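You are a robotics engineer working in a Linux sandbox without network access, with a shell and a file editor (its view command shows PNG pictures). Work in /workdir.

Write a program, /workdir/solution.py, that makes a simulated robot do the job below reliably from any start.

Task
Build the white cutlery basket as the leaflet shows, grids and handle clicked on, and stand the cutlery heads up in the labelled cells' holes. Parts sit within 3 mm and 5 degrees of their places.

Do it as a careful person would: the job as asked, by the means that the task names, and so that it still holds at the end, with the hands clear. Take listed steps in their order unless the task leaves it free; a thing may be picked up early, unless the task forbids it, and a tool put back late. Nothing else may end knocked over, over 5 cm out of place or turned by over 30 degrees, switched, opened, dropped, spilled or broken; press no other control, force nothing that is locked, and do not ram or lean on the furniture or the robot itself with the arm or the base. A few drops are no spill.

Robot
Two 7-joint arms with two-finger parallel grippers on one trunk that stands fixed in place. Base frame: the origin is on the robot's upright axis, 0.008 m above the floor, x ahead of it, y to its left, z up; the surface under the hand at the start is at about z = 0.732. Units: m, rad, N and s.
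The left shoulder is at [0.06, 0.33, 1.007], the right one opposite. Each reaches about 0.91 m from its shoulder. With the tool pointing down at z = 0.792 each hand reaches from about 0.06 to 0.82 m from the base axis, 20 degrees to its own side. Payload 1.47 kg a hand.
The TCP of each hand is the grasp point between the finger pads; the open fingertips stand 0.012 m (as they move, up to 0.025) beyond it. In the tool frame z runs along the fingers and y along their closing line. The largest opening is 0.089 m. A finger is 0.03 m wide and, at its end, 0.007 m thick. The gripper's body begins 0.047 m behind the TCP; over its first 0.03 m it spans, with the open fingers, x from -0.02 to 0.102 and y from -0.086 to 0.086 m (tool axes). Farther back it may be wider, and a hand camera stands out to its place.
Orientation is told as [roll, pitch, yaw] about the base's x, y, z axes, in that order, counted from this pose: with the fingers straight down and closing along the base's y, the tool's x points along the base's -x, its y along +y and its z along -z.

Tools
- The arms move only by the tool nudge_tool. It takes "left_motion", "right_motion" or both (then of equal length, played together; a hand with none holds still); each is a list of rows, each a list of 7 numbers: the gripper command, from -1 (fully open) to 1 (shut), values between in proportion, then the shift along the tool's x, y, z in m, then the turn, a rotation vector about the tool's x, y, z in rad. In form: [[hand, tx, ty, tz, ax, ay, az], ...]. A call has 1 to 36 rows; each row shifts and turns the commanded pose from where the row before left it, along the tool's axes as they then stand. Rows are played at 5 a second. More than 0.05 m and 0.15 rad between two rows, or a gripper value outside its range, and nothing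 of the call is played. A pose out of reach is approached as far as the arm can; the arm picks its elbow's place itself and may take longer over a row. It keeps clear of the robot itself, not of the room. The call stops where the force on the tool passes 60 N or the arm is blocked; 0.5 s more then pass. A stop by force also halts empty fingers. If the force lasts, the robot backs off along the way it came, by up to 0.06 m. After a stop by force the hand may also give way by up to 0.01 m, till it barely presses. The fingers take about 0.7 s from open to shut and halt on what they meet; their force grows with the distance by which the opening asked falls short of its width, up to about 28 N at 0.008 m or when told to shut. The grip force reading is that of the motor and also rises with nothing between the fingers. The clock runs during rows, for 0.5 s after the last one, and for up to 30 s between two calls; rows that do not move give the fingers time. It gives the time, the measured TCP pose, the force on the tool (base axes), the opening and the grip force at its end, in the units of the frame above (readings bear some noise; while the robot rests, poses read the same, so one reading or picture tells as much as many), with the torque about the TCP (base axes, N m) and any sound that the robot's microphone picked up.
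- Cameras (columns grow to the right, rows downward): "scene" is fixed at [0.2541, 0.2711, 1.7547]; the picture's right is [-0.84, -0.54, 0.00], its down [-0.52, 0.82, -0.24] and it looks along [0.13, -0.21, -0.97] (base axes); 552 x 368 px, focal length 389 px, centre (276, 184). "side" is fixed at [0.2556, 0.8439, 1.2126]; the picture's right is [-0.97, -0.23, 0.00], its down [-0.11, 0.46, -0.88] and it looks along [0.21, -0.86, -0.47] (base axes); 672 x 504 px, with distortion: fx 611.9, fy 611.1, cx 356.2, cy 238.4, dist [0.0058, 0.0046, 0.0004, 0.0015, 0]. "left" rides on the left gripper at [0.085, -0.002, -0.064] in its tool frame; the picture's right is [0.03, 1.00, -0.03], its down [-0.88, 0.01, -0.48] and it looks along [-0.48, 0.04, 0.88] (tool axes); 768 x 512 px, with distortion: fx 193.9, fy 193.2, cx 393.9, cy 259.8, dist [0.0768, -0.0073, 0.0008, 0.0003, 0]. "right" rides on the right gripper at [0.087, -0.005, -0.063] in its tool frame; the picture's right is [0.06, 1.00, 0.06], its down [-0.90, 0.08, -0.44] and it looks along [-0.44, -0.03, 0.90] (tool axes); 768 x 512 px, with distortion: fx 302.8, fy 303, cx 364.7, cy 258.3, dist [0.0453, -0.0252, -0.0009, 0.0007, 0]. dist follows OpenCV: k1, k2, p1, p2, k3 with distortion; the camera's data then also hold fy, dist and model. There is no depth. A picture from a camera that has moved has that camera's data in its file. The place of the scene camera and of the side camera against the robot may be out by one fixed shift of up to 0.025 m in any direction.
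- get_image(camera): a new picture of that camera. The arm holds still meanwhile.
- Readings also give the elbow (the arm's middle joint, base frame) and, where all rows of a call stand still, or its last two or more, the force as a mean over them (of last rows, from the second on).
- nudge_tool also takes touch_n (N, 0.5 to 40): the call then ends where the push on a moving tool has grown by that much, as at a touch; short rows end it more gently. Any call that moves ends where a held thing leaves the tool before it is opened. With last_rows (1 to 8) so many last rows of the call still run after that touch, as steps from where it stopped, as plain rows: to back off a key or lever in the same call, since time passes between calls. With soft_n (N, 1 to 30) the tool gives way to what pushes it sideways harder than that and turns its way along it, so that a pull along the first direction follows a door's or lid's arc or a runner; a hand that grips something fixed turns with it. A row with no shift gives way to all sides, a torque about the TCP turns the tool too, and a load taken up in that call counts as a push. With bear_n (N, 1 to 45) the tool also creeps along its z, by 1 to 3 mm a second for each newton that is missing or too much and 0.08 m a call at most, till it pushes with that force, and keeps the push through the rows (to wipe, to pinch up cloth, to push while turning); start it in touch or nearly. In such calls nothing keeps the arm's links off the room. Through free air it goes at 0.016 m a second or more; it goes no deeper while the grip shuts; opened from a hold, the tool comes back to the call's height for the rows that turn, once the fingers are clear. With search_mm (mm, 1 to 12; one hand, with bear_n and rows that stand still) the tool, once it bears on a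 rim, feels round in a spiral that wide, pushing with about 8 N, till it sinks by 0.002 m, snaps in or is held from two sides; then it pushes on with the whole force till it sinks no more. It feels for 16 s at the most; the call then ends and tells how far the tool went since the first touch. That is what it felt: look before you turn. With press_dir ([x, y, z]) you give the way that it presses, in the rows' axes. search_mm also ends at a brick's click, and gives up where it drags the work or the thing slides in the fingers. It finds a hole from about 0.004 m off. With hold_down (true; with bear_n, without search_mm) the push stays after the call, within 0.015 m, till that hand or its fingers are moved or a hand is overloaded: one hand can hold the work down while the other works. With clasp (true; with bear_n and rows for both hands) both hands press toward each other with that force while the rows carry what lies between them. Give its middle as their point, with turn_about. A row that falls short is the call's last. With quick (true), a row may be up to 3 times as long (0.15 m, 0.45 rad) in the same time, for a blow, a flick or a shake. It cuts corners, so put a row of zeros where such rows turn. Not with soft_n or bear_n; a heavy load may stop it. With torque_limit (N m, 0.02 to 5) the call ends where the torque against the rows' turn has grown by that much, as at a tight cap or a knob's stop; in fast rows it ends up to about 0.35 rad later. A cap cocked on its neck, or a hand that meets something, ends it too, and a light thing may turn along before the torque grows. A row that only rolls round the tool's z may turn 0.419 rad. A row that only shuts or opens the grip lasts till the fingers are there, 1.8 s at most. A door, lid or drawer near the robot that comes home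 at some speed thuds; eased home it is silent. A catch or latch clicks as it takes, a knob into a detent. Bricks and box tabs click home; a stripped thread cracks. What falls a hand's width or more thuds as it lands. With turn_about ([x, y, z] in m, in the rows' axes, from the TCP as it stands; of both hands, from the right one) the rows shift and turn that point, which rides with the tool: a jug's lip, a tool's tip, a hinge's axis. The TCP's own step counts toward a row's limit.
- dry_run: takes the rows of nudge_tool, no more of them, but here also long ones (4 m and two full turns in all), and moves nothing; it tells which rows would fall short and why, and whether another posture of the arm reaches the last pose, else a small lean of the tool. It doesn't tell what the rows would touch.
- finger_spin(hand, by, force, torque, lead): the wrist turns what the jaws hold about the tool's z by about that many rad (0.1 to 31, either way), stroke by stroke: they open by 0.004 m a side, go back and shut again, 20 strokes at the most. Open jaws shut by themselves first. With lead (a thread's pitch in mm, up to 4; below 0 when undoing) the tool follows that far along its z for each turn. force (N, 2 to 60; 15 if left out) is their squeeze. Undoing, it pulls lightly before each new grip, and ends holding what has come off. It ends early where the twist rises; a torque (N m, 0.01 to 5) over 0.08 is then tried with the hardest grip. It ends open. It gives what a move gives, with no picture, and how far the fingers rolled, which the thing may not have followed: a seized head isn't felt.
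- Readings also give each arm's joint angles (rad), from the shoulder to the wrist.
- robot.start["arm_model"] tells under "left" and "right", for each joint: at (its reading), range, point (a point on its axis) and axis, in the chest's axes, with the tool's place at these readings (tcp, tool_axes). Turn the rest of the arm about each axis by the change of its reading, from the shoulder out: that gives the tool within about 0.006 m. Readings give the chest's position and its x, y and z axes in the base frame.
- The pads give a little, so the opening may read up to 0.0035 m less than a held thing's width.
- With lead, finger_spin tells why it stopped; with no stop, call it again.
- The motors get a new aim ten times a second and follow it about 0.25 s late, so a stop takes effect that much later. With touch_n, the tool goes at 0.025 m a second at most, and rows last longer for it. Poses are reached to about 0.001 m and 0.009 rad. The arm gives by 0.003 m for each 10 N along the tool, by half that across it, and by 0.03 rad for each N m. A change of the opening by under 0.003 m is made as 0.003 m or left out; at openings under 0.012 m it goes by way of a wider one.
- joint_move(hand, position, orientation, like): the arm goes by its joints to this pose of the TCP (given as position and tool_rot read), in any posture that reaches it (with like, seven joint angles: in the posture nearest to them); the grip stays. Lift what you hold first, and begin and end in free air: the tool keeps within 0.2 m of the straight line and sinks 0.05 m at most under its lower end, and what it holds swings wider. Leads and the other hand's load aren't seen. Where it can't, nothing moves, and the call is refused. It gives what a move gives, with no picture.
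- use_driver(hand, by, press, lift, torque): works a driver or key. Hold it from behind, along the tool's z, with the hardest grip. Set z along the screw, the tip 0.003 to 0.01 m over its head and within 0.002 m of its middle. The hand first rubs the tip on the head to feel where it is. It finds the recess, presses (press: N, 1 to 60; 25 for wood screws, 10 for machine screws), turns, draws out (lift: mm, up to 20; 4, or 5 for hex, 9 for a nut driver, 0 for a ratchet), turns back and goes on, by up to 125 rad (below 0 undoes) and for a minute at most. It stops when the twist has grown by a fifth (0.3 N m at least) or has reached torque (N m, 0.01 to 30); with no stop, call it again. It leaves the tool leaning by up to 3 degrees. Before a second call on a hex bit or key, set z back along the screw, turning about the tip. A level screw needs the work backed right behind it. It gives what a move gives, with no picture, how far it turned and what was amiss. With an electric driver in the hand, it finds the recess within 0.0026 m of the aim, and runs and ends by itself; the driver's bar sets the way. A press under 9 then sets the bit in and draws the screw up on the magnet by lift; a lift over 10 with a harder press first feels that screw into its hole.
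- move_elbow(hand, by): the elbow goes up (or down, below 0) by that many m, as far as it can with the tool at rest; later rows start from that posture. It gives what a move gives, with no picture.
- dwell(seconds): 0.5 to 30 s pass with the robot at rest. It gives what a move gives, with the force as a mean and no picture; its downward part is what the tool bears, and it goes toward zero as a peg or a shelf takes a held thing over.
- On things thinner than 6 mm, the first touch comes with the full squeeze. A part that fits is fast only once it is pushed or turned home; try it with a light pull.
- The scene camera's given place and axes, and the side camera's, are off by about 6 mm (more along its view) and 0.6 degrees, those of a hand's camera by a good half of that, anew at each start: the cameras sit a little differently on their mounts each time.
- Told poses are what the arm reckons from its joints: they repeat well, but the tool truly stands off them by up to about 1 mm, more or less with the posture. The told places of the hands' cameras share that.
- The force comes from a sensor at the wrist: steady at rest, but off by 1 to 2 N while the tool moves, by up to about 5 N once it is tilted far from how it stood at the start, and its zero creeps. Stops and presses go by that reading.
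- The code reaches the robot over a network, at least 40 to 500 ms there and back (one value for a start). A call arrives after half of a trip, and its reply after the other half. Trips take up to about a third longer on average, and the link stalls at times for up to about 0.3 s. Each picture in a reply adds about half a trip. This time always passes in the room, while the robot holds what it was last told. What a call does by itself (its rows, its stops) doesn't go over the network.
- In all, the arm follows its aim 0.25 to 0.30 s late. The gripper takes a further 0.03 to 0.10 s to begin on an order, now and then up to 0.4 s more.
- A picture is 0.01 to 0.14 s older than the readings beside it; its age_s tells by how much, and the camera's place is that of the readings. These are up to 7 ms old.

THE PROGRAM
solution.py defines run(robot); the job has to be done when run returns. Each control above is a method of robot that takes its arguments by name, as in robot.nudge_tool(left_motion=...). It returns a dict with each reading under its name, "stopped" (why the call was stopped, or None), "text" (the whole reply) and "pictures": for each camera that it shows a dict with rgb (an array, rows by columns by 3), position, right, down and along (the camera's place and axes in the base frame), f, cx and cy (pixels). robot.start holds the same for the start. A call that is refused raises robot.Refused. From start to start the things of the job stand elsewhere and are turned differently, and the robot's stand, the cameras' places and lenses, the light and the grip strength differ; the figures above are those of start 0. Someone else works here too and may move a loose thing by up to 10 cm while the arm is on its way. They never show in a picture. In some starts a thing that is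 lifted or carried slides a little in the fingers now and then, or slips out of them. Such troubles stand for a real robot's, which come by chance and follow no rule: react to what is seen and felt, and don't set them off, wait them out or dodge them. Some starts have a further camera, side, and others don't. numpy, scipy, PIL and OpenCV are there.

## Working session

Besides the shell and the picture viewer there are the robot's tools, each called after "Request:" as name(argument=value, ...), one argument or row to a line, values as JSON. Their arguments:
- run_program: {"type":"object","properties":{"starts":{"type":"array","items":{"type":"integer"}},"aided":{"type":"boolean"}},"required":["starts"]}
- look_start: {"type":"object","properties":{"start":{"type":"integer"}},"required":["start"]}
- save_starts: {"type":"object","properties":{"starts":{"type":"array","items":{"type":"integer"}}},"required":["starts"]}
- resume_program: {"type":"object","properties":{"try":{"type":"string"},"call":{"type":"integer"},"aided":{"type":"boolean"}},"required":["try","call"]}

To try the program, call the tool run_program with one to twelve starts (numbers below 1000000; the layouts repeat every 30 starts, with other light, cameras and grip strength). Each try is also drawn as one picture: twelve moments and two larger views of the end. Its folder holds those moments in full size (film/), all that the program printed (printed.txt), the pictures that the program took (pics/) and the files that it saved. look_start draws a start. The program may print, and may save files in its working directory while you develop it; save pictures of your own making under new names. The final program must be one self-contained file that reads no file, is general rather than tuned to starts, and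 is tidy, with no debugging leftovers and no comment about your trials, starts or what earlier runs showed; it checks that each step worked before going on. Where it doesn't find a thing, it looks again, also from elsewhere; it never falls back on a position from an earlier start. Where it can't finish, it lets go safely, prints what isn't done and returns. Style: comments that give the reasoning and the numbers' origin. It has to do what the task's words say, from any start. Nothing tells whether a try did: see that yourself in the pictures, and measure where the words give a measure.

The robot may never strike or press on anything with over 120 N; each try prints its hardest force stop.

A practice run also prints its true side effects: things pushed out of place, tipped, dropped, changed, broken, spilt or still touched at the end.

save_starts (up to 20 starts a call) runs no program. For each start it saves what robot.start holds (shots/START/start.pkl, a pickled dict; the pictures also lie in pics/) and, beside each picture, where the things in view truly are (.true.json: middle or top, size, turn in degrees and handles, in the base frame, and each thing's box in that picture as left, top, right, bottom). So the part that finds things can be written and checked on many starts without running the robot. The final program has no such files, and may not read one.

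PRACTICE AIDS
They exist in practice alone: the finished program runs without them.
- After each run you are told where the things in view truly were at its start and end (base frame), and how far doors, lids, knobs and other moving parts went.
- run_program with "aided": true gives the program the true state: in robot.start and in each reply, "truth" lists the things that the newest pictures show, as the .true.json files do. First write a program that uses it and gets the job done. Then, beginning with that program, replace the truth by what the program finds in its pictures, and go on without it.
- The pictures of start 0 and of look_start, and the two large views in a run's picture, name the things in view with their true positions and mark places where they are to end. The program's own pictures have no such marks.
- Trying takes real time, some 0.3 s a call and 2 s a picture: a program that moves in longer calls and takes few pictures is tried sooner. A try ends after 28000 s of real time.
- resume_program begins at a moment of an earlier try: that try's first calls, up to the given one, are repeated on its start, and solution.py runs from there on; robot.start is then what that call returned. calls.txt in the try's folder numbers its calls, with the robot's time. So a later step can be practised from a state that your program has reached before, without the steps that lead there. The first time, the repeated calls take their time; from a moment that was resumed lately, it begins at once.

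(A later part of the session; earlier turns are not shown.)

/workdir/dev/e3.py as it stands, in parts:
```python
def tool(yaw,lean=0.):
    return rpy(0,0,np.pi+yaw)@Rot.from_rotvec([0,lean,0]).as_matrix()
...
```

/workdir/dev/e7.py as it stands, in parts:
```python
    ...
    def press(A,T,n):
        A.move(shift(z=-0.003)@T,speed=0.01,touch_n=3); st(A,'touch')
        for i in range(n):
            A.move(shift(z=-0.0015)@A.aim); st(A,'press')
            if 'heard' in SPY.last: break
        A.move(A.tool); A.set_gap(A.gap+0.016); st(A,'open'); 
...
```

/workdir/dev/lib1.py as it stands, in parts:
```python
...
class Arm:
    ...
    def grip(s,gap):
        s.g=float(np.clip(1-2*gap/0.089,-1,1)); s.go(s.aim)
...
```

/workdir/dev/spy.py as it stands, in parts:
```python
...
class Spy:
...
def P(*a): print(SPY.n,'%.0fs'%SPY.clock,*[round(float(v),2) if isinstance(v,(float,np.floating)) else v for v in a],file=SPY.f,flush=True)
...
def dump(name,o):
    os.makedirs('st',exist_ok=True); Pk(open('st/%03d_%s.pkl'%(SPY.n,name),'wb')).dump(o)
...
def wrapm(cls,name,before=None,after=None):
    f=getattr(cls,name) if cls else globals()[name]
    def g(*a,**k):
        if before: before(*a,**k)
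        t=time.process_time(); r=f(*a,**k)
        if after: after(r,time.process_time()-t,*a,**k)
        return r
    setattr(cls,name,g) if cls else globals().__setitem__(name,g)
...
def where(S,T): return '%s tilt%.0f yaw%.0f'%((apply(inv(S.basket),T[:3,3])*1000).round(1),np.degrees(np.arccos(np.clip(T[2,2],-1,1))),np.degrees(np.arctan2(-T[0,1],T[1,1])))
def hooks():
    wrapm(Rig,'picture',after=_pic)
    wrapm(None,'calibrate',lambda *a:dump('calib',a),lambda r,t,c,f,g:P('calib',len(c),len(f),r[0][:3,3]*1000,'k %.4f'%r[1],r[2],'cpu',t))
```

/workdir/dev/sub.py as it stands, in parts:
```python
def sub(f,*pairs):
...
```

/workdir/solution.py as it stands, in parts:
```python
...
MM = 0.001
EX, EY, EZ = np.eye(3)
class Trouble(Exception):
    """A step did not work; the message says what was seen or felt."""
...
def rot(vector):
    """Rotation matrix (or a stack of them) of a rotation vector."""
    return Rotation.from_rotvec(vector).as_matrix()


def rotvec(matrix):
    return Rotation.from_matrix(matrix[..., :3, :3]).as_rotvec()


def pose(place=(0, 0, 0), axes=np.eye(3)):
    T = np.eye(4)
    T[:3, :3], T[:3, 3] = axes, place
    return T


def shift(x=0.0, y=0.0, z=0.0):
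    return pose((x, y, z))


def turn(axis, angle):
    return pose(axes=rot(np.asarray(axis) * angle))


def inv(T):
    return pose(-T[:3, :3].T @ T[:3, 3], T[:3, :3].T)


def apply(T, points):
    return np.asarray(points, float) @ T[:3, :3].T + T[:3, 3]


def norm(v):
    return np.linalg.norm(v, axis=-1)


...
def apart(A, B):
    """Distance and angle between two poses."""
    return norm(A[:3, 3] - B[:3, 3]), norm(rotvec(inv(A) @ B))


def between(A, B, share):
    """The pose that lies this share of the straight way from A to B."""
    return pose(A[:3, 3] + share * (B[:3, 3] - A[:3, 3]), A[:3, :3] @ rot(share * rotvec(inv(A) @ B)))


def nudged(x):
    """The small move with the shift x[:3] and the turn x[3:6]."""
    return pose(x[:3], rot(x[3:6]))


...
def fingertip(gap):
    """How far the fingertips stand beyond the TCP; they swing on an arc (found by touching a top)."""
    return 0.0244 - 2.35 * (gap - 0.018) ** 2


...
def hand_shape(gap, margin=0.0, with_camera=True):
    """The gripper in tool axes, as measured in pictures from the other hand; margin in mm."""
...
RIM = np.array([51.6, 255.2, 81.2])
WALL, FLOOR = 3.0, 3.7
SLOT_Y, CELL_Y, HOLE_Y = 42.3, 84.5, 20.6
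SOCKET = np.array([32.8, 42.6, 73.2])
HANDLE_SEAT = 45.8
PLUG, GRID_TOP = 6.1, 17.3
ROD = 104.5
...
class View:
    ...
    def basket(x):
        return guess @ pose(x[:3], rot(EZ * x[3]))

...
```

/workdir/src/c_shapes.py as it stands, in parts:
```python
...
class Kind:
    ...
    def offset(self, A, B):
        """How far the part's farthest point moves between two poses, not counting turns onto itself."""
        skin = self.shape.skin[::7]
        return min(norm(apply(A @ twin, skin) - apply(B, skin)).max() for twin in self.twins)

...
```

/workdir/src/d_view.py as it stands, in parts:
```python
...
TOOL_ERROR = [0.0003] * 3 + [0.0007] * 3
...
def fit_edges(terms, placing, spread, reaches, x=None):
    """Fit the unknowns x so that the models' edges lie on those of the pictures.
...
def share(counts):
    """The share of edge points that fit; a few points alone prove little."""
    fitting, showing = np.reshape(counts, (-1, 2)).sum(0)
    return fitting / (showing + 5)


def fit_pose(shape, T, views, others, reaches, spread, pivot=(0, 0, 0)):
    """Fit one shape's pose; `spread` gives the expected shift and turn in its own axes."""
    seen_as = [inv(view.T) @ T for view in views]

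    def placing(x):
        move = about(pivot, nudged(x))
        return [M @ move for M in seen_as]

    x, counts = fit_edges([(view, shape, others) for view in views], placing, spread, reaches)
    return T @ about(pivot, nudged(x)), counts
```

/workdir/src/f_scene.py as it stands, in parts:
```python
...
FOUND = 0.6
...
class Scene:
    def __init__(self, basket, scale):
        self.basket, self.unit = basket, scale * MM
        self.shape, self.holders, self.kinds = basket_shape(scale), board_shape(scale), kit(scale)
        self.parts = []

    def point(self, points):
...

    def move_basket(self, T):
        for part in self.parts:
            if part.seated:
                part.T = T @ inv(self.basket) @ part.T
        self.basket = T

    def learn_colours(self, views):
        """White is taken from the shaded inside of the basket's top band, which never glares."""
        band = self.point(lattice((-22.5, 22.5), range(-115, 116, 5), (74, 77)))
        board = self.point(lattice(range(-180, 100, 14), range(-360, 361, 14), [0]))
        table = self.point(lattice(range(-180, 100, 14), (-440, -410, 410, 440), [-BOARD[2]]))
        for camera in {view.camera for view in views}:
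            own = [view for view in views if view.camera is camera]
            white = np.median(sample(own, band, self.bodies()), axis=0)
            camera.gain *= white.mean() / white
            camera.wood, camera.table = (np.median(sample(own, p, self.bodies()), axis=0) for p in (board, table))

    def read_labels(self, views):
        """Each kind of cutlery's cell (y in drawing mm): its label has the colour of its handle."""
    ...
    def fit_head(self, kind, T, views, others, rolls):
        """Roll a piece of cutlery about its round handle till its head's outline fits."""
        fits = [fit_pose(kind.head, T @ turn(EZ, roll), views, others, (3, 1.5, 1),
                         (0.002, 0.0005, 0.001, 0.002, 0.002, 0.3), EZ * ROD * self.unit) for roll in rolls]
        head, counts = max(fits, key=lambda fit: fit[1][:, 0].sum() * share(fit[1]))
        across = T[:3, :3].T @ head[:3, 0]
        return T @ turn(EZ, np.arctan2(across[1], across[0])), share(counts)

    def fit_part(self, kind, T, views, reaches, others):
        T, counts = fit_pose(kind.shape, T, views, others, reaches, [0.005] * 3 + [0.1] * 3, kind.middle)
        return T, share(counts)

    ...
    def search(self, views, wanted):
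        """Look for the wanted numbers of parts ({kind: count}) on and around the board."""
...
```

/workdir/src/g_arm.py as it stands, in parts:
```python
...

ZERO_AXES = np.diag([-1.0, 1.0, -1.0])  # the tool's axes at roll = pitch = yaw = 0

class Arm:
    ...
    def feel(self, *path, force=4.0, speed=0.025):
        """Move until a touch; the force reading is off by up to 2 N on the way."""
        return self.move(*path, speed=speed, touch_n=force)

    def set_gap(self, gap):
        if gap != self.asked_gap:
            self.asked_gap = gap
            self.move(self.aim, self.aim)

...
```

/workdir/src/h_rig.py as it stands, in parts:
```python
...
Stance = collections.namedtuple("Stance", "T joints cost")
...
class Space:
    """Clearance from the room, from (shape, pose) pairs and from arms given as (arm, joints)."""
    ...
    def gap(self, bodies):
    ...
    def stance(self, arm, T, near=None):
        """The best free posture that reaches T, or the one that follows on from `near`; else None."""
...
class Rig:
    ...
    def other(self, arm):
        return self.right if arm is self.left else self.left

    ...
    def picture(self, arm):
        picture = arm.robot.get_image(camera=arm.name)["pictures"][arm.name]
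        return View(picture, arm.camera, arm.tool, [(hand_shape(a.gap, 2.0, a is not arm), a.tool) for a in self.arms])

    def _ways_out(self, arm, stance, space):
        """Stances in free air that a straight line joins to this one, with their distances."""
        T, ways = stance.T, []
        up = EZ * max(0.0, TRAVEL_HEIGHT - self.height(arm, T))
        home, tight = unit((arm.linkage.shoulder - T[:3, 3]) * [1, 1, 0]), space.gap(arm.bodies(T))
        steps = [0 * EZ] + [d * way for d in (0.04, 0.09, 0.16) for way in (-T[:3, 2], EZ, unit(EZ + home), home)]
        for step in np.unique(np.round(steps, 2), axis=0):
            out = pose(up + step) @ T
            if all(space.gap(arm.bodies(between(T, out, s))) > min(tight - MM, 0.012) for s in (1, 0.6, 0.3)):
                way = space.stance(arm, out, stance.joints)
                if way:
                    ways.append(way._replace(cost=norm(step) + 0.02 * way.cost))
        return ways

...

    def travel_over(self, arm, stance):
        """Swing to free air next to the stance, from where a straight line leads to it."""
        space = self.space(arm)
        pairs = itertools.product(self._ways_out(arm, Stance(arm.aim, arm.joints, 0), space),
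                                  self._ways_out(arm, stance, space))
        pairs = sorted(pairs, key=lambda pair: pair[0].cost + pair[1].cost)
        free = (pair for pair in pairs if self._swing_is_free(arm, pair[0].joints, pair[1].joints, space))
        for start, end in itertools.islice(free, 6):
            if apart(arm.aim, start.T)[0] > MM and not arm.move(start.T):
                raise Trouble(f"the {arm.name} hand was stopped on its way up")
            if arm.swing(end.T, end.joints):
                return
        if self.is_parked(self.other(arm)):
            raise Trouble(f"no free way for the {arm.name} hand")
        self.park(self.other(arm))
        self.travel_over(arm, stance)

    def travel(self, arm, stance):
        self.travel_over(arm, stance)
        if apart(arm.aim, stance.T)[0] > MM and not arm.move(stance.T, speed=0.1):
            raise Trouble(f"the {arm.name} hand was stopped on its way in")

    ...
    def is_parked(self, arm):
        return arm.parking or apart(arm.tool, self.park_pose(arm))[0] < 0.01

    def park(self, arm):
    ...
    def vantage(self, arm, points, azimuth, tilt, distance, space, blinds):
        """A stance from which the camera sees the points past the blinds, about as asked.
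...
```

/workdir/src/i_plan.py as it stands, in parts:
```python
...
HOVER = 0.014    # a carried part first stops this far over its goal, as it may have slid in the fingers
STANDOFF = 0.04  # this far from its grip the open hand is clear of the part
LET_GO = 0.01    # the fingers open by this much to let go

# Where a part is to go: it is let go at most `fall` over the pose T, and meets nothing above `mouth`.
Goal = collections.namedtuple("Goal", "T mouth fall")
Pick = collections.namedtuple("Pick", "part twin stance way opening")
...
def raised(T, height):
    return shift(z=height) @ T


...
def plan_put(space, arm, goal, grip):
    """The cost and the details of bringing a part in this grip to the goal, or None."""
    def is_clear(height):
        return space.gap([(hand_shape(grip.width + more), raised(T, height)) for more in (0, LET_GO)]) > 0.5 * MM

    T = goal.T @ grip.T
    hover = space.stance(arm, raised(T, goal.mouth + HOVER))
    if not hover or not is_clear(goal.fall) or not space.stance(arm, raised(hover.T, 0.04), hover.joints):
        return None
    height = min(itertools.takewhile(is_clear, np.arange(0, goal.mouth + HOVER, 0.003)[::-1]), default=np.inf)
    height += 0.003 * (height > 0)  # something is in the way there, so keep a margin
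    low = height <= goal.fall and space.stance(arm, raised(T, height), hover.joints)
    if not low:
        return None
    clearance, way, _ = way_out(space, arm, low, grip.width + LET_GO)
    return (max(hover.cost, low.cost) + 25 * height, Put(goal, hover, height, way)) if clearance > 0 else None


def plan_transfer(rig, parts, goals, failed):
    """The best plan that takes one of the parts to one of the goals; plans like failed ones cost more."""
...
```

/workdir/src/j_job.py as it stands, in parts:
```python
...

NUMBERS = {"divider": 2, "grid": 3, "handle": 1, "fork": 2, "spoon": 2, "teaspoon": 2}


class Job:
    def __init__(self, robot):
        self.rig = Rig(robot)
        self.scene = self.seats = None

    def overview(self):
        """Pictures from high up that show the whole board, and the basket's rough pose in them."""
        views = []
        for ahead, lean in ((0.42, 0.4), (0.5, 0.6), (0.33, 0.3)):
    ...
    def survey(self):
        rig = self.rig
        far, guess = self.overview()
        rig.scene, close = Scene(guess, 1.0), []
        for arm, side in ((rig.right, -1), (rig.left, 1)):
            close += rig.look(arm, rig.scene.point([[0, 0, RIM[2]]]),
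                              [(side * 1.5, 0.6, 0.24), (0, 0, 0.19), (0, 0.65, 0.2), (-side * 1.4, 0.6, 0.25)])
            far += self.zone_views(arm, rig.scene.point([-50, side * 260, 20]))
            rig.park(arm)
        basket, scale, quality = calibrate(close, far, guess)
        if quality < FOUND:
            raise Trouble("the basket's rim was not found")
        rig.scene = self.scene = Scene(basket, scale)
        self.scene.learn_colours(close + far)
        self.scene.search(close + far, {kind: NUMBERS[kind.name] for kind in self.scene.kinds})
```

View /workdir/v/b.png

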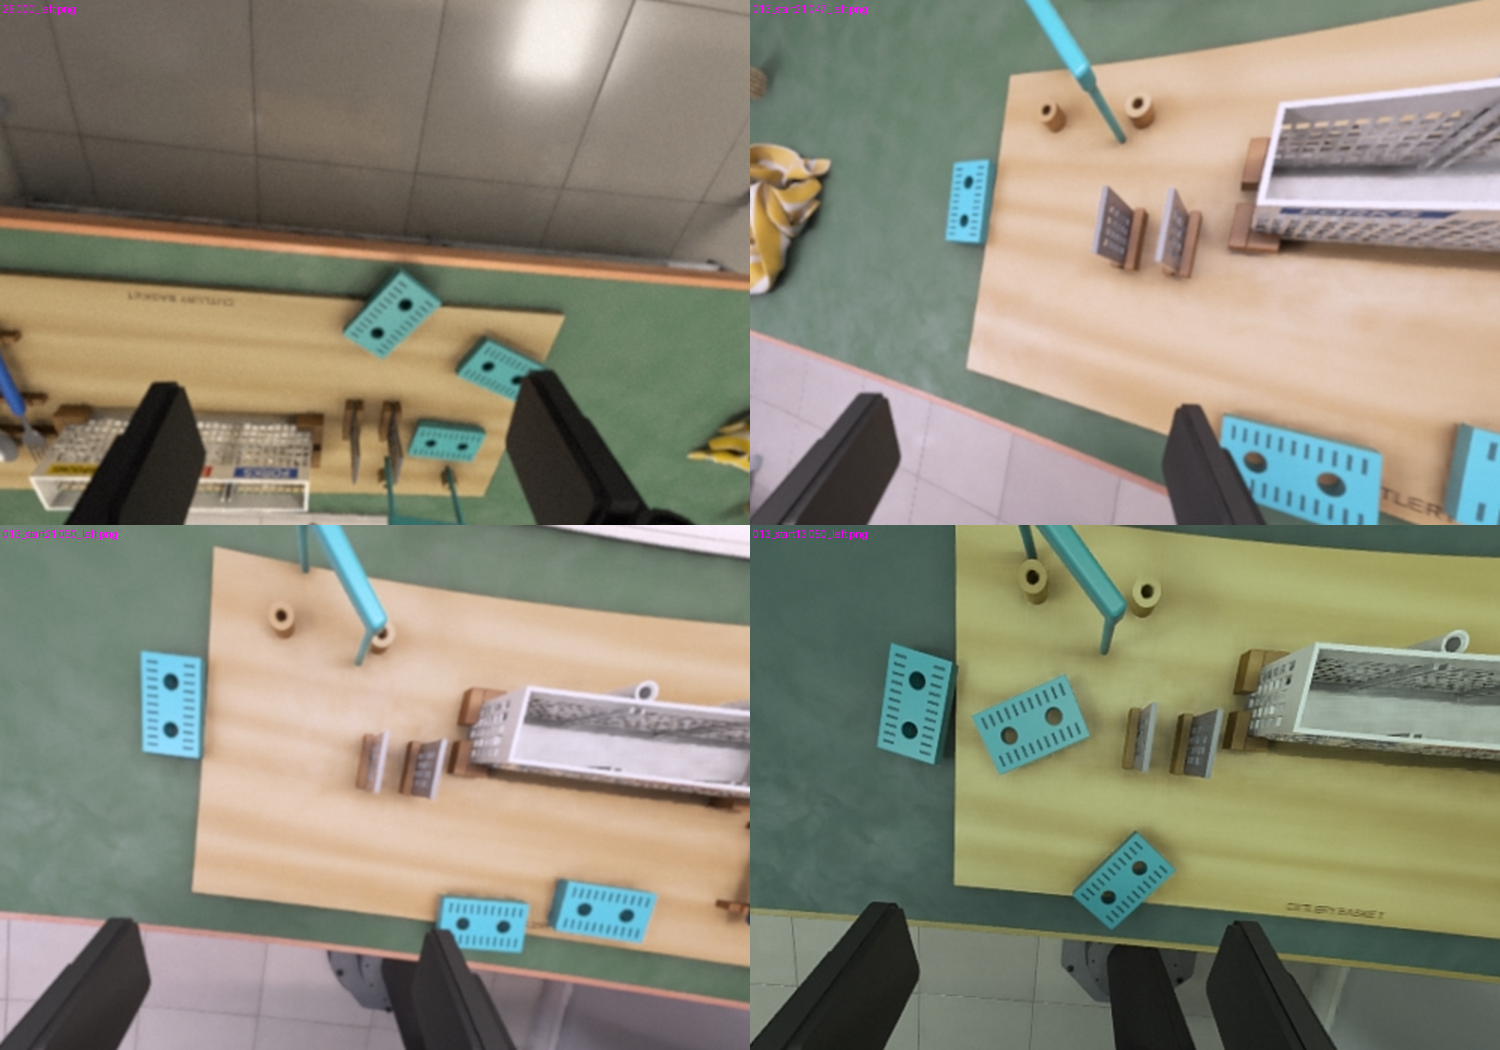

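```bash
cd /workdir && PYTHONPATH=dev python3 - <<'E'
from sub import sub
sub('src/d_view.py',('def fit_pose(',None),'''def fit_pose(shape, T, views, others, reaches, spread, pivot):
    """Fit one shape's pose; `spread` is the expected shift and turn of `pivot`, a frame in the shape."""
    seen_as, back = [inv(view.T) @ T @ pivot for view in views], inv(pivot)

    def placing(x):
        move = nudged(x) @ back
        return [M @ move for M in seen_as]

    x, counts = fit_edges([(view, shape, others) for view in views], placing, spread, reaches)
    return T @ pivot @ nudged(x) @ back, counts
''')
sub('src/f_scene.py','0.3), EZ * ROD * self.unit)','0.3), shift(z=ROD * self.unit))','[0.1] * 3, kind.middle)','[0.1] * 3, pose(kind.middle))',
('    def move_basket','    def learn_colours'),'''    def register(self, views, reaches=(4, 2, 1.2), slide=0.002):
        """Find the basket anew, for the board slides easily, and make the pictures agree on it.

        Returns the counts of fitting and of showing edge points. Clicked-on parts count as basket.
        """
        def moves(x):
            slid = self.basket @ pose(x[:3], rot(EZ * x[3])) @ inv(self.basket)
            return slid, [view.tool @ nudged(off) @ inv(view.tool) for view, off in zip(views, x[4:].reshape(-1, 6))]

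        def placing(x):
            slid, offs = moves(x)
            return [inv(off @ view.T) @ slid @ T for view, off in zip(views, offs) for _, T, _ in anchors]

        fast = [part for part in self.parts if part.seated and part.kind.snaps]
        flush = [(part.kind.shape, part.T @ shift(d, d, -MM)) for part in fast for d in (-MM, MM)]
        anchors = [(self.shape, self.basket, self.bodies() + flush)] + [(p.kind.shape, p.T, self.bodies(p)) for p in fast]
        x, counts = fit_edges([(view, shape, others[2 * (shape is self.shape):]) for view in views for shape, _, others in anchors],
                              placing, [slide, slide, 0.0003, 3 * slide] + len(views) * TOOL_ERROR, reaches)
        if share(counts) > FOUND:
            slid, offs = moves(x)
            self.basket = slid @ self.basket
            for part in self.parts:
                part.T = slid @ part.T if part.seated else part.T
            for view, off in zip(views, offs):
                view.told = off @ view.told
        return counts

''')
sub('src/h_rig.py','''            if all(space.gap(arm.bodies(between(T, out, s))) > min(tight - MM, 0.012) for s in (1, 0.6, 0.3)):''',
'''            shares = np.linspace(1, 0, int(norm(up + step) / 0.015) + 1, endpoint=False)
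            if all(space.gap(arm.bodies(between(T, out, s))) > min(tight - MM, 0.003 + 0.01 * s) for s in shares):''',
'def travel_over(self, arm, stance):','def travel_over(self, arm, stance, has_right_of_way=True):',
'        if self.is_parked(self.other(arm)):','        if not has_right_of_way or self.is_parked(self.other(arm)):',
'''    def travel(self, arm, stance):
        self.travel_over(arm, stance)''','''    def travel(self, arm, stance, has_right_of_way=True):
        self.travel_over(arm, stance, has_right_of_way)''')
sub('src/g_arm.py','''    def set_gap(self, gap):''','''    def press(self, point, lowest, free):
        """Push down till a snap is heard; `free` is the force reading before the touch.

        The arm gives by about 0.5 mm a newton, partly sideways, which would tip the basket. So each
        step steers the point (in tool axes) back over its place and yields to the side force.
        """
        start = apply(self.tool, point)
        for _ in range(20):
            here, push = apply(self.tool, point), self.force - free
            if self.heard_snap or push[2] > HARDEST_PUSH or here[2] < lowest:
                break
            aside = (start - here + 0.15 * MM * push) * [1, 1, 0]
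            self.move(pose(aside - 2 * MM * EZ) @ self.aim, speed=0.01)
        self.move(self.tool, speed=0.02)

    def set_gap(self, gap):''','ZERO_AXES = np','HARDEST_PUSH = 47  # push fits take up to 42 N, and the arm stops at 60 N\nZERO_AXES = np')
E
cat > src/j_fit.py <<'E'


# ----------------------------------------------------------------------------------------------
# Taking one part to its place
# ----------------------------------------------------------------------------------------------

# After a miss, a part is tried this many times its play to the side.
DITHERS = [(0, 0), (0, 0), (0, 1), (0, -1), (1, 0), (-1, 0), (1, 1), (-1, -1), (1, -1), (-1, 1)]


class Transfer:
    """Carries out a plan. One hand works, and the other one's camera watches from the side."""

    def __init__(self, rig, plan):
        self.rig, self.scene, (self.arm, self.grip, self.pick, self.put) = rig, rig.scene, plan
        self.part, self.kind = self.pick.part, self.pick.part.kind
        self.watcher, self.post = rig.other(self.arm), None

    @property
    def goal(self):
        return self.scene.basket @ self.put.goal.place

    @property
    def height(self):
        return self.part.T[2, 3] - self.goal[2, 3]

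    def post_watcher(self):
        """Have the other camera look at the goal, out of the working arm's way."""
        if self.post and apart(self.watcher.tool, self.post.T)[0] < 0.005:
            return
        stances = [Stance(self.arm.tool, self.arm.joints, 0), self.pick.stance, self.put.stance]
        hand, hover = hand_shape(self.grip.width), raised(self.goal, self.put.goal.mouth + HOVER)
        bodies = [(hand, raised(stance.T, up)) for stance in stances for up in (-0.03, 0.03)]
        space = Space(self.scene, self.scene.bodies() + bodies + self.part.bodies(hover),
                      [(self.arm, stance.joints) for stance in stances])
        points = apply(hover, self.kind.shape.skin)
        points = points[points[:, 2] < points[:, 2].min() + 0.02][::3]
        self.post = self.rig.vantage(self.watcher, points, 1.0 if self.watcher is self.rig.right else -1.0, 0.85, 0.2,
                                     space, self.scene.bodies(self.part) + [(hand, self.put.stance.T)])
        try:
            if not self.post:
                raise Trouble("no place to watch from")
            self.rig.travel(self.watcher, self.post, has_right_of_way=False)
        except Trouble:
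            self.rig.park(self.watcher)

    def check_neighbours(self, view):
        """Someone may have put another part where the hand is about to go."""
        for part in self.scene.parts:
            if part is not self.part and not part.seated and norm(part.middle - self.part.middle) < 0.22:
                _, counts = fit_pose(part.kind.shape, part.T, [view], self.scene.bodies(part), (4, 2.5),
                                     [0.002] * 3 + [0.03] * 3, pose(part.kind.middle))
                if counts[0, 1] > 30 and share(counts) < 0.35:
                    self.scene.lose(part)
                    raise Trouble(f"a {part.kind.name} is no longer where it was")

    def fetch(self):
        """Come down to the part in stages, looking again at each, then grip it and lift it clear."""
        arm, part, pick, views = self.arm, self.part, self.pick, []
        self.rig.travel_over(arm, pick.stance)
        self.post_watcher()
        arm.set_gap(pick.opening)
        for standoff in (STANDOFF, 0, 0):
            views.append(self.rig.picture(arm))
            T, counts = fit_pose(self.kind.shape, part.T, views, self.scene.bodies(part), (4, 2, 1.5),
                                 [0.0005] * 3 + [0.01] * 3, pose(self.kind.middle))
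            if counts[-1, 1] > 15 and share(counts[-1]) < 0.4:
                self.scene.lose(part)
                raise Trouble(f"the {self.kind.name} is no longer where it was")
            part.T = T
            if len(views) < 3:
                self.check_neighbours(views[-1])
            T = pose(standoff * pick.way) @ part.T @ pick.twin @ self.grip.T
            if apart(T, arm.aim)[0] > 0.6 * MM and not arm.feel(T):
                self.scene.lose(part)
                raise Trouble(f"the hand met something on its way to the {self.kind.name}")
        arm.set_gap(0)
        if abs(arm.gap - self.grip.width) > 0.0025:
            self.scene.lose(part)
            raise Trouble(f"the fingers shut to {arm.gap / MM:.1f} mm, which is not the {self.kind.name}")
        arm.part, arm.held, arm.width = part, inv(self.grip.T), self.grip.width
        if not arm.feel(raised(arm.aim, 0.025), force=15):
            raise Trouble(f"the {self.kind.name} did not come free")

    def gauge(self):
        """Measure the part against the basket in both cameras, so that their own errors cancel."""
        def fit(start):
            T, counts = fit_pose(self.kind.shape, self.part.T @ pads @ start @ inv(pads), views, others, (5, 2.5, 1.5, 1),
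                                 (0.003, 0.001, 0.003, 0.01, 0.1, 0.01), pads)
            return T, share(counts)

        views, others = [self.rig.picture(arm) for arm in self.rig.arms], self.scene.bodies(self.part)
        counts = self.scene.register(views)
        if counts[:, 1].sum() > 50 and share(counts) < FOUND:
            self.scene.sure = False
            raise Trouble("the basket is no longer where it was")
        # Between flat pads a part can only slide along them and turn about the closing line.
        pads = inv(self.arm.held) @ shift(z=fingertip(self.grip.width) - 0.007)
        T, quality = fit(np.eye(4))
        if quality < 0.75:
            slides = itertools.product((0, 0.008, -0.008), (0, 0.008), (0, 0.15, -0.15, 0.35, -0.35, 0.6, -0.6))
            T, quality = max((fit(shift(x, 0, z) @ turn(EY, angle)) for x, z, angle in slides), key=lambda fit: fit[1])
        if quality < 0.5:
            raise Trouble(f"the {self.kind.name} is not to be seen in the fingers")
        self.part.T, self.arm.held = T, inv(self.arm.tool) @ T

    def steer(self, T):
        """Bring the part to T. The arm stops a little short of its aim, so the rest is added on."""
        arm = self.arm
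        if not arm.feel(T @ inv(arm.held)):
            raise Trouble(f"the {self.kind.name} met something over its place")
        for _ in range(2):
            miss = T[:3, 3] - self.part.T[:3, 3]
            if norm(miss[:2]) > 0.3 * self.kind.play:
                arm.move(pose(miss) @ arm.aim)

    def align(self, aside):
        """Hold the part just over the mouth of its place, measuring till little is left to correct."""
        for _ in range(4):
            self.gauge()
            T = raised(self.goal, self.put.goal.mouth + 0.004)
            miss = self.kind.offset(self.part.T, raised(T, self.part.T[2, 3] - T[2, 3]))
            if self.kind.offset(self.arm.held, inv(self.grip.T)) > 0.004:
                self.replan([self.put.goal])
            self.steer(T @ shift(*aside))
            if miss < 1.5 * self.kind.play:
                return

    def replan(self, goals):
        """Plan the rest of the way for the part as it sits in the fingers now."""
        self.grip = self.grip._replace(T=inv(self.arm.held))
        space = Space(self.scene, self.scene.bodies(self.part))
        put = next(filter(None, (plan_put(space, self.arm, goal, self.grip) for goal in goals)), None)
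        if not put:
            raise Trouble(f"the {self.kind.name} has slid too far in the fingers")
        self.put = put[1]

    def bring(self):
        self.rig.travel_over(self.arm, self.put.stance)
        self.post_watcher()
        if not self.arm.feel(self.put.stance.T):
            self.arm.move(raised(self.arm.aim, 0.015), speed=0.03)

    def lower(self, height, force, speed):
        return self.arm.feel(raised(self.arm.aim, height - self.height), force=force, speed=speed)

    def insert(self):
        """Feel the part into its place and let go. True if it was felt or heard to go home."""
        arm, goal = self.arm, self.put.goal
        self.bring()
        for dither in DITHERS:
            self.align(np.array(dither) * self.kind.play)
            free, arm.heard_snap = arm.force, False
            self.lower(max(goal.fall - 0.004, self.put.height), 3, 0.012)
            if self.height < goal.fall + MM:
                break
            arm.move(raised(arm.tool, goal.mouth + 0.005 - self.height), speed=0.03)
        else:
            raise Trouble(f"the {self.kind.name} did not go in")
        home = False
        if self.put.height > 0:
            self.lower(self.put.height, 4, 0.025)
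        elif self.kind.snaps:
            arm.press(arm.held[:3, 3], self.goal[2, 3] - 0.003, free)
            home = arm.heard_snap and self.height < 1.5 * MM
        else:
            home = not self.lower(-0.003, 4, 0.02) and abs(self.height) < 1.5 * MM
        self.let_go()
        return home

    def set_down(self):
        self.bring()
        self.align((0, 0))
        self.lower(self.put.height or -0.004, 2.5, 0.006)
        self.let_go()

    def let_go(self):
        arm, arm.part = self.arm, None
        arm.move(arm.tool)  # takes any push off the part first
        arm.set_gap(self.grip.width + LET_GO)
        if not arm.feel(pose(STANDOFF * self.put.way) @ arm.aim, force=6):
            raise Trouble(f"the hand caught on the {self.kind.name}")
E
sed -i 's/        arm, arm.part = self.arm, None/        arm = self.arm\n        arm.part = None/' src/j_fit.py
git mv 2>/dev/null; mv src/j_job.py src/k_job.py; PYTHONPATH=dev python3 - <<'E'
from sub import sub
sub('src/i_plan.py','''# Where a part is to go: it is let go at most `fall` over the pose T, and meets nothing above `mouth`.
Goal = collections.namedtuple("Goal", "T mouth fall")''','''# A place in the basket's axes. A part meets nothing above `mouth` and is let go at most `fall` over it.
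Goal = collections.namedtuple("Goal", "place mouth fall")''','T = goal.T @ grip.T','T = space.scene.basket @ goal.place @ grip.T')
sub('src/f_scene.py','''        self.parts = []
''','''        self.parts, self.lost, self.sure = [], [], True

    def lose(self, part):
        """Forget where a part is, but for a place to start looking."""
        if part in self.parts:
            self.parts.remove(part)
            self.lost.append(part.middle * [1, 1, 0] + EZ * self.basket[2, 3])
''')
sub('src/k_job.py',('NUMBERS =','class Job'),'''# The grey dividers are sought last, when all that may hide them or look like them is known.
NUMBERS = {"grid": 3, "handle": 1, "fork": 2, "spoon": 2, "teaspoon": 2, "divider": 2}


class Seat:
    def __init__(self, kind, place):
        self.kind, self.place, self.part = kind, pose(np.array(place) * kind.shape.unit), None
        self.goals = [Goal(self.place @ twin, kind.mouth, kind.guided - MM) for twin in kind.twins[:2]]


''',('        self.scene.search(close + far',None),'''        self.scene.search(close + far, self.missing())
        divider, grid, handle = self.scene.kinds[:3]
        # The leaflet's order. The grids go on from the left, so that the next gap faces the watcher.
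        self.seats = ([Seat(divider, (0, y, FLOOR)) for y in (SLOT_Y, -SLOT_Y)]
                      + [Seat(grid, (0, y, RIM[2] - PLUG)) for y in (CELL_Y, 0, -CELL_Y)]
                      + [Seat(handle, (SOCKET[0], 0, HANDLE_SEAT))]
                      + [Seat(kind, (0, y + hole, FLOOR)) for kind, y in self.scene.read_labels(close)
                         for hole in (HOLE_Y, -HOLE_Y)])

    def missing(self):
        kinds = {kind.name: kind for kind in self.scene.kinds}
        wanted = collections.Counter({kinds[name]: number for name, number in NUMBERS.items()})
        return wanted - collections.Counter(part.kind for part in self.scene.parts)

    def loose(self, kind=None):
        return [part for part in self.scene.parts if not part.seated and kind in (None, part.kind)]

    def fill(self, seat):
        plan = plan_transfer(self.rig, self.loose(seat.kind), seat.goals, [])
        transfer = Transfer(self.rig, plan)
        transfer.fetch()
        home = transfer.insert()
        seat.part = transfer.part
        seat.part.T, seat.part.seated = transfer.goal, True
        return home
''')
E
cat >> dev/spy.py <<'E'
def pq(cn): return '/'.join('%d:%d'%(100*share(c),c[1]) for c in np.reshape(cn,(-1,2)) if c[1])
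def hooks2():
    C=[]
    def fp(r,t,shape,T,*a): C.append((shape,T,r))
    wrapm(None,'fit_pose',after=fp)
    wrapm(None,'plan_transfer',after=lambda p,t,rig,parts,*a:P('PLAN',*((p.pick.part.kind.name,p.arm.name,'cost',p.grip.cost,'at',where(rig.scene,p.pick.part.T),'open',p.pick.opening*1000,'to',where(rig.scene,rig.scene.basket@p.put.goal.place),'h',p.put.height*1000) if p else ('none',len(parts))),'cpu',t))
    def st(s):
        a=s.arm; D=inv(s.goal)@s.part.T; return '%s r%s F%s gap%.1f'%((D[:3,3]*1000).round(2),np.degrees(rotvec(D)).round(1),a.force.round(1),a.gap*1000)
    def g1(r,t,s):
        D=s.arm.held@s.grip.T; P('gauge',st(s),'slid',(D[:3,3]*1000).round(1),np.degrees(rotvec(D)).round(1),pq(max(C,key=lambda c:share(c[2][1]))[2][1]),len(C),'cpu',t)
    wrapm(Transfer,'gauge',lambda s:(C.clear(),globals().__setitem__('TR',s)),g1)
    def r0(S,views,*a,**k): S._b=S.basket; S._t=[v.told for v in views]; dump('reg',(S,views,globals().get('TR')))
    wrapm(Scene,'register',r0,lambda r,t,S,views,*a,**k:P(' reg',pq(r.reshape(len(views),-1,2).sum(1)),((S.basket-S._b)[:3,3]*1000).round(2),*[((v.told-T)[:3,3]*1000).round(1) for v,T in zip(views[:2],S._t)]))
    for n in ('steer','lower','insert','let_go'): wrapm(Transfer,n,after=lambda r,t,s,*a,n=n:P(' '+n,st(s),'' if r is None else r))
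    def f1(r,t,s): P('fetched gap %.1f/%.1f'%(s.arm.gap*1000,s.grip.width*1000),*['%s %s %s;'%(sh.colour[0],pq(c[-1]),((B-A)[:3,3]*1000).round(1) if len(c)>1 or i==0 else '') for i,(sh,A,(B,c)) in enumerate(C)])
    wrapm(Transfer,'fetch',lambda s:C.clear(),f1)
    def pw(r,t,s):
        if t>0.01: e=apply(inv(s.goal),(s.watcher.tool@s.watcher.mount)[:3,3]); P(' post',bool(s.post),(e*1000).round(),'cpu',t)
    wrapm(Transfer,'post_watcher',after=pw)
    wrapm(Rig,'park',lambda r,a:P(' park',a.name))
    def pr(a,point,lowest,free):
        a.L=[]; m=a.move
        def mv(*p,**k): r=m(*p,**k); a.L.append('%.1f%s%s'%((apply(a.tool,point)[2]-lowest)*1000,(a.force-free).round(),'*'*a.heard_snap)); return r
        a.move=mv
    wrapm(Arm,'press',pr,lambda r,t,a,*p:(P(' press',*a.L),vars(a).pop('move')))
    wrapm(Trouble,'__init__',lambda e,m:P('TROUBLE',m,*['%s %s;'%(sh.colour,pq(c)) for sh,A,(B,c) in C[-2:]]))
    wrapm(Scene,'search',lambda S,v,w:dump('search',(S,v,w)),lambda r,t,S,v,w:P('search',len(v),{k.name:n for k,n in w.items()},'->',len(S.parts),'cpu',t))
    wrapm(Job,'fill',lambda j,s:dump('job',j))
E
cat > dev/e10.py <<'E'
def run(robot):
    global SPY
    SPY=Spy(robot); hooks(); hooks2()
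    job=Job(SPY); job.survey()
    try:
        for seat in job.seats: job.fill(seat)
    except Trouble as e: print(e)
    dump('truth',SPY.truths); P('end',time.process_time())
E
cat src/*.py dev/spy.py dev/e10.py > solution.py; python3 -c "import solution"
```

```text
(no output)
```

Request:
run_program(
  starts=[12],
  aided=true,
)

```text
start 12: the program ran to its end; ended at 750 s after 485 calls; force stops 0; side effects: cb teaspoon0 is still touched; picture: runs/014_start12/film.png
truly, at the start (base frame, m): grey divider middle [0.583, 0.19, 0.778], turned -86.0 degrees; grey divider middle [0.571, 0.145, 0.778], turned -86.0 degrees; blue fork middle [0.595, -0.182, 0.758], turned -86.0 degrees; blue fork middle [0.602, -0.287, 0.758], turned -86.0 degrees; red spoon middle [0.603, -0.323, 0.758], turned -86.0 degrees; red spoon middle [0.596, -0.217, 0.758], turned -86.0 degrees; yellow teaspoon middle [0.584, -0.253, 0.758], turned -86.0 degrees; yellow teaspoon middle [0.591, -0.359, 0.758], turned -86.0 degrees; teal grid middle [0.462, 0.025, 0.75], turned -99.0 degrees; teal grid middle [0.452, 0.297, 0.75], turned -52.0 degrees; teal grid middle [0.584, 0.333, 0.75], turned 124.0 degrees; teal handle middle [0.674, 0.223, 0.789], turned 151.0 degrees
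truly, at the end (base frame, m): grey divider middle [0.632, 0.024, 0.782], turned -86.0 degrees; grey divider middle [0.637, -0.058, 0.782], turned 94.0 degrees; blue fork middle [0.629, 0.085, 0.834], turned -85.0 degrees; blue fork middle [0.632, 0.045, 0.834], turned -85.0 degrees; red spoon middle [0.633, 0.002, 0.832], turned -86.0 degrees; red spoon middle [0.635, -0.036, 0.832], turned -89.0 degrees; yellow teaspoon middle [0.638, -0.076, 0.91], turned -85.0 degrees; yellow teaspoon middle [0.591, -0.359, 0.758], turned -86.0 degrees; teal grid middle [0.64, -0.098, 0.823], turned 94.0 degrees; teal grid middle [0.635, -0.016, 0.823], turned -86.0 degrees; teal grid middle [0.629, 0.065, 0.823], turned 94.0 degrees; teal handle middle [0.666, -0.014, 0.834], turned 94.0 degrees; white cutlery basket middle [0.641, -0.016, 0.781], turned -86.0 degrees; cutlery basket board middle [0.597, -0.019, 0.746], turned -86.0 degrees; basket leaflet middle [0.929, -0.011, 0.863], turned -95.0 degrees
the basket is no longer where it was
```

```bash
cd /workdir && cut -c1-260 runs/014_start12/trace.txt | sed 's/  */ /g' | head -90
```

```text
16 24s !! posture differs [-0.06 0.02 0.37 2.23 0.93 0.51 -0.34] [0.248, 0.016, 0.065, 2.229, 0.934, 0.513, -0.34]
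30 40s park right
57 78s park left
59 83s calib 8 10 [634.26 -17.38 741.16] k 0.9701 0.98 cpu 8.79
59 83s search 18 {'grid': 3, 'handle': 1, 'fork': 2, 'spoon': 2, 'teaspoon': 2, 'divider': 2} -> 12 cpu 11.75
59 83s PLAN divider left cost 0.0 at [-36.7 207.9 -0.2] tilt2 yaw-176 open 31.88 to [ 0. 41. 3.6] tilt0 yaw-176 h 0.0 cpu 0.13
63 112s post True [ 64. 102. 252.] cpu 0.23
71 123s fetched gap 3.6/3.9 g 70:67 [ 0. 1. -0.1]; t 83:168 ; t 88:96 ; t 96:174 ; t 87:123 ; g 83:66 ; g 76:70 [-0. 0.4 -0.1]; t 81:176 ; t 88:90 ; t 93:166 ; t 88:130 ; g 79:68 ; g 59:87 [-0.1 0.2 -0. ];
77 129s reg 98:421/97:349 [-0.08 0.12 -0.02] [-0.1 0.4 0.1] [ 0.1 -0.4 -0.1]
77 129s gauge [ 0.25 0.31 90.37] r[-0.1 -0.5 0.2] F[ 0. 0.3 -0.2] gap3.6 slid [ 0.4 -0. -0.5] [ 0.3 -0.4 -0.1] 54:46/86:67 1 cpu 0.15
80 133s steer [-0.07 -0.45 78.47] r[ 0. -0.1 0.2] F[ 0.1 -0.1 -0.1] gap3.6 
81 136s lower [-0.26 -0.34 56.87] r[ 0. -0.1 0.3] F[0.3 0. 0. ] gap3.6 True
82 140s lower [-0.43 0.17 0.07] r[ 0. -0.1 0.3] F[0.3 0.1 0.9] gap3.6 False
85 146s let_go [-0.43 0.17 0.07] r[ 0. -0.1 0.3] F[ 0. 0.2 -0.3] gap14.1 
85 146s insert [-0.43 0.17 0.07] r[ 0. -0.1 0.3] F[ 0. 0.2 -0.3] gap14.1 True
85 146s PLAN divider left cost 0.21 at [-51.8 167.2 0.1] tilt3 yaw4 open 31.88 to [ 0. -41. 3.6] tilt0 yaw-176 h 0.0 cpu 0.11
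90 155s post True [ 97. 152. 251.] cpu 0.23
98 168s fetched gap 3.6/3.9 g 65:43 [-0.1 -0.4 -0.1]; t 91:149 ; t 91:154 ; t 68:158 ; t 89:60 ; g 63:60 [-0.2 0.3 -0.1]; t 97:172 ; t 91:187 ; t 89:211 ; t 90:67 ; g 77:79 [ 0.1 -1.5 -0.2];
104 178s reg 98:395/95:247 [ 0.58 -0.38 0.03] [-0. 0.2 0.2] [-0. -0.2 -0.2]
104 178s gauge [ 1. -0.15 89.12] r[-0.2 -0.4 0.3] F[ 0.1 0. -0.3] gap3.6 slid [ 0. -0. 0.5] [ 0.3 -0.3 -0.3] 69:35/83:66 1 cpu 0.16
107 182s steer [-0.39 -0.28 79.14] r[-0.1 0. -0.2] F[ 0.1 -0.2 -0.3] gap3.6 
108 185s lower [-0.18 -0.19 56.84] r[-0.1 0. -0.2] F[-0.3 0. -0.2] gap3.6 True
109 189s lower [-0.26 0.42 0.32] r[-0.1 -0.3 -0.2] F[-0.5 0. 0.2] gap3.6 False
112 194s let_go [-0.26 0.42 0.32] r[-0.1 -0.3 -0.2] F[ 0.3 -0.2 -0.2] gap14.1 
112 194s insert [-0.26 0.42 0.32] r[-0.1 -0.3 -0.2] F[ 0.3 -0.2 -0.2] gap14.1 True
112 194s PLAN grid left cost 0.0 at [-27. 353.1 -0.3] tilt0 yaw-147 open 78.06 to [ 0. 82. 72.9] tilt0 yaw-176 h 0.0 cpu 0.1
117 202s post True [ 98. 154. 186.] cpu 0.26
125 215s fetched gap 50.1/50.1 t 92:145 [ 0.1 -0.8 -0.1]; t 83:202 ; t 94:93 ; t 93:167 [ 0.3 -0.1 -0.5]; t 96:217 ; t 82:23 ; t 95:192 [ 0.1 0. -0. ];
131 222s reg 57:59/92:306 [-0.08 -0. 0.23] [-0. 0.2 -0.1] [-0. -0.2 -0.1]
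131 222s gauge [-0.2 -0.34 19.95] r[0.3 0. 0.1] F[ 0.1 -0.1 -0.2] gap50.1 slid [ 0.6 -0.1 0. ] [-0.2 -0.3 -0.3] 89:159/82:114 1 cpu 0.17
134 226s steer [-0.4 -0.32 10.05] r[0.3 0. 0.1] F[-0.1 0. -0.4] gap50.1 
135 228s lower [-0.1 -0.34 1.05] r[0.3 0. 0.1] F[ 0. -0.1 0.5] gap50.1 False
146 243s !! nudge_tool {'heard': 'snap'}
147 245s press 3.9[-1. 0. 4.] 3.8[-0. 0. 6.] 3.8[ 0. -0. 8.] 3.8[-1. -0. 11.] 3.7[-1. -0. 13.] 3.7[-2. 1. 16.] 3.5[-1. 0. 17.] 3.6[-0. 0. 18.] 3.3[ 0. -1. 20.] 3.2[-1. -0. 23.] 1.9[-0. -1. 24.]* 2.0[ 1. -0. 3.]*
150 251s let_go [-0.27 0.12 -1.05] r[0.9 1.2 0.2] F[ 0.2 -0.3 -0.2] gap60.3 
150 251s insert [-0.27 0.12 -1.05] r[0.9 1.2 0.2] F[ 0.2 -0.3 -0.2] gap60.3 True
150 251s PLAN grid left cost 0.0 at [-161.4 326.8 -0.4] tilt0 yaw-143 open 78.06 to [-0. -0. 72.9] tilt0 yaw-176 h 0.0 cpu 0.08
154 259s post True [ 98. 154. 186.] cpu 0.22
162 271s fetched gap 50.1/50.1 t 96:148 [ 0.6 -0.5 -0.8]; t 93:168 [-0.2 0.1 -0.3]; t 94:192 [-0.1 -0.1 0.2];
168 279s reg 91:180/82:181 [-0.22 -0.26 0.09] [0.1 0.5 0.1] [-0.1 -0.5 -0.2]
168 279s gauge [ 0.05 -0.27 20.59] r[ 0. -0.1 0.2] F[ 0. -0.1 0. ] gap50.1 slid [ 0.1 -0. -1.2] [-0.2 0.1 -0.1] 82:157/74:113 1 cpu 0.17
171 284s steer [ 0.45 -0.4 9.69] r[ 0. -0.1 0.2] F[-0.2 -0.3 -0.5] gap50.1 
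172 286s lower [-0.06 -0.46 0.59] r[ 0. -0.1 0.2] F[-0.2 -0.4 0. ] gap50.1 True
181 298s !! nudge_tool {'heard': 'snap'}
182 300s press 3.5[-1. 0. 4.] 3.5[-0. 0. 6.] 3.4[ 0. -0. 8.] 3.4[-1. 0. 10.] 3.3[ 1. -0. 12.] 3.2[ 0. -0. 15.] 3.1[-1. 0. 16.] 3.0[-1. 1. 18.] 1.9[ 1. -1. 19.]* 2.0[ 0. -2. 3.]*
185 306s let_go [ 0.03 -0.03 -1. ] r[0.5 0.3 0.2] F[ 0.1 -0.1 -0.4] gap60.3 
185 306s insert [ 0.03 -0.03 -1. ] r[0.5 0.3 0.2] F[ 0.1 -0.1 -0.4] gap60.3 True
185 306s PLAN grid left cost 0.31 at [-169.1 53.6 -0.4] tilt0 yaw171 open 78.06 to [ 0. -82. 72.9] tilt0 yaw4 h 0.0 cpu 0.25
190 314s post True [ -96. -149. 186.] cpu 0.22
199 333s fetched gap 50.1/50.1 t 80:146 [ 0.4 -0.4 -0.3]; t 91:181 [-0.3 -0.1 -0.4]; t 93:185 [ 0. 0.5 -0.3];
205 342s reg 88:154/73:64 [-0.03 0.83 -0.41] [0.1 0.3 0.7] [-0.1 -0.3 -0.2]
205 342s gauge [ 0.12 1.56 21.75] r[-0.9 -0.4 0.3] F[ 0. -0.4 0.1] gap50.1 slid [ 2.2 -0.3 -2.6] [-0.2 -0.6 -0.2] 83:155/86:127 1 cpu 0.2
208 347s steer [0.83 0.13 9.86] r[-0.3 -0.1 0.2] F[-0.1 -0.2 -0.1] gap50.1 
210 347s reg 88:138/58:49 [ 0.12 0.01 -0.18] [-0. 0.4 0.4] [ 0. -0.4 -0.2]
210 347s gauge [0.88 0.35 9.78] r[-0.2 -0. 0.2] F[-0.1 -0.2 -0.1] gap50.1 slid [ 2.4 -0. -2.4] [-0.2 -0.5 -0.3] 86:115/86:118 1 cpu 0.2
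213 351s steer [ 0.63 -0.38 10.38] r[-0.1 -0. 0.2] F[ 0.1 -0.3 0. ] gap50.1 
215 351s reg 88:136/32:49 [-0.52 0.02 -0.18] [-0.2 0.3 0.4] [ 0.2 -0.3 -0.1]
215 351s gauge [ 0.9 -0.53 10.55] r[-0.1 -0.2 0.6] F[ 0.1 -0.3 0. ] gap50.1 slid [ 2.4 -0.4 -2.3] [-0.5 -0.5 -0.7] 83:138/86:118 1 cpu 0.2
218 355s steer [-0.29 -0.47 10.35] r[-0.2 -0.2 0.2] F[ 0.1 -0.4 -0.4] gap50.1 
220 355s reg 91:137/35:49 [ 0.42 -0.13 -0.01] [-0.1 0.4 0.2] [ 0.1 -0.4 -0.2]
220 355s gauge [-0.32 -0.18 10.45] r[-0.1 -0.3 -0.1] F[ 0.1 -0.4 -0.4] gap50.1 slid [ 2.5 -0. -2.5] [-0.5 -0.5 -0.4] 73:137/89:119 1 cpu 0.2
223 359s steer [ 0.5 -0.39 10.25] r[-0. 0.2 -0.2] F[-0.1 0. -0.4] gap50.1 
224 360s lower [ 0.7 -0.41 5.85] r[-0. 0.2 -0.2] F[-0.3 0. 0.5] gap50.1 False
227 361s reg 90:139/38:49 [ 0. 0.03 -0.08] [-0.1 0.4 0.3] [ 0.1 -0.4 -0.2]
227 361s gauge [ 0.16 -0.42 10.7 ] r[ 0.1 0.2 -0.2] F[-0.3 -0.5 -0.4] gap50.1 slid [ 2.4 -0.2 -2.3] [-0.5 -0.4 -0.4] 86:137/90:118 1 cpu 0.2
230 365s steer [ 0.6 0.15 10. ] r[ 0.1 0.2 -0.2] F[-0.1 0.1 -0.4] gap50.1 
231 367s lower [ 0.61 -0.03 6.19] r[-0.1 -0. -0.1] F[ 0. -0.3 0.1] gap50.1 False
234 368s reg 89:139/56:49 [0.08 0.24 0.06] [-0. 0.3 0.2] [ 0. -0.3 -0.2]
234 368s gauge [ 0.05 -0.17 10.99] r[-0.2 0.1 -0.2] F[-0.2 -0.3 -0.4] gap50.1 slid [ 2.5 -0.1 -2.5] [-0.4 -0.5 -0.3] 87:137/85:117 1 cpu 0.19
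237 372s steer [0.11 0.73 9.49] r[-0.2 0.1 -0.2] F[ 0.1 -0.3 -0.3] gap50.1 
238 373s lower [0.59 0.33 6.28] r[-0.3 0.1 -0.2] F[ 0. -0.2 0.6] gap50.1 False
241 374s reg 90:137/62:49 [-0.21 -0.05 0.03] [-0. 0.4 0.2] [ 0. -0.4 -0.2]
241 374s gauge [0.43 0.53 9.97] r[-0.2 -0. -0.1] F[-0.2 -0.1 -0.4] gap50.1 slid [ 2.4 -0. -2.2] [-0.5 -0.5 -0.3] 87:126/85:122 1 cpu 0.19
244 378s steer [-0. -1.45 9.57] r[-0.2 -0. -0.1] F[-0.3 0. -0.1] gap50.1 
245 380s lower [ 0.18 -1.76 5.87] r[-0.2 -0. -0.1] F[-0.2 -0.2 0.9] gap50.1 False
248 381s reg 87:136/33:49 [ 0.06 -0.06 -0.1 ] [0. 0.3 0.3] [ 0. -0.3 -0.2]
248 381s gauge [ 0.45 -1.88 10.69] r[-0.7 0.2 -0.1] F[-0.1 -0.3 -0.2] gap50.1 slid [ 2.5 -0.1 -2. ] [-0.4 -0.5 -0.3] 90:154/84:124 1 cpu 0.2
251 385s steer [0.9 0.27 9.4 ] r[-0.2 -0. -0.1] F[ 0. -0.3 -0.1] gap50.1 
253 385s reg 88:137/54:49 [0.07 0.04 0.06] [-0. 0.4 0.2] [ 0. -0.4 -0.2]
253 385s gauge [0.64 0.13 9.64] r[-0.3 -0. -0.2] F[ 0. -0.3 -0.1] gap50.1 slid [ 2.4 -0.2 -2.3] [-0.4 -0.6 -0.2] 86:125/86:118 1 cpu 0.19
256 389s steer [ 0.63 0.03 10.54] r[-0.3 -0. -0.2] F[-0.2 -0.4 -0.4] gap50.1 
257 390s lower [ 1.2 -0.57 5.94] r[-0.4 -0. -0.4] F[-0.4 -0.3 0.8] gap50.1 False
260 392s reg 91:137/44:49 [ 0. -0.09 0.05] [0. 0.3 0.2] [-0. -0.3 -0.2]
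260 392s gauge [ 1.99 -0.36 10.93] r[-0.8 -0.3 -0.2] F[-0.1 -0.1 -0.4] gap50.1 slid [ 2.5 -0.1 -2.3] [-0.4 -0.5 -0.2] 82:137/86:124 1 cpu 0.19
263 396s steer [-1.26 0.08 9.64] r[-0.2 0. -0.2] F[ 0. -0.1 -0.4] gap50.1 
265 396s reg 92:134/38:49 [-0.04 0.01 -0.05] [-0. 0.3 0.3] [ 0. -0.3 -0.2]
265 396s gauge [-1.1 -0.16 9.94] r[-0.3 0.1 -0.2] F[ 0. -0.1 -0.4] gap50.1 slid [ 2.3 -0. -2.5] [-0.3 -0.6 -0.2] 86:135/89:120 1 cpu 0.2
268 400s steer [-0.65 0.61 9.94] r[-0.3 0.1 -0.2] F[-0.1 -0.2 0.1] gap50.1 
270 400s reg 95:122/59:49 [-0.37 -0.08 -0.05] [-0.1 0.5 0.4] [ 0.1 -0.5 -0.3]
270 400s gauge [-0.59 0.67 9.78] r[-0.4 0.1 -0. ] F[-0.1 -0.2 0.1] gap50.1 slid [ 2.4 -0.4 -2.3] [-0.4 -0.7 -0.4] 82:116/87:118 1 cpu 0.19
```

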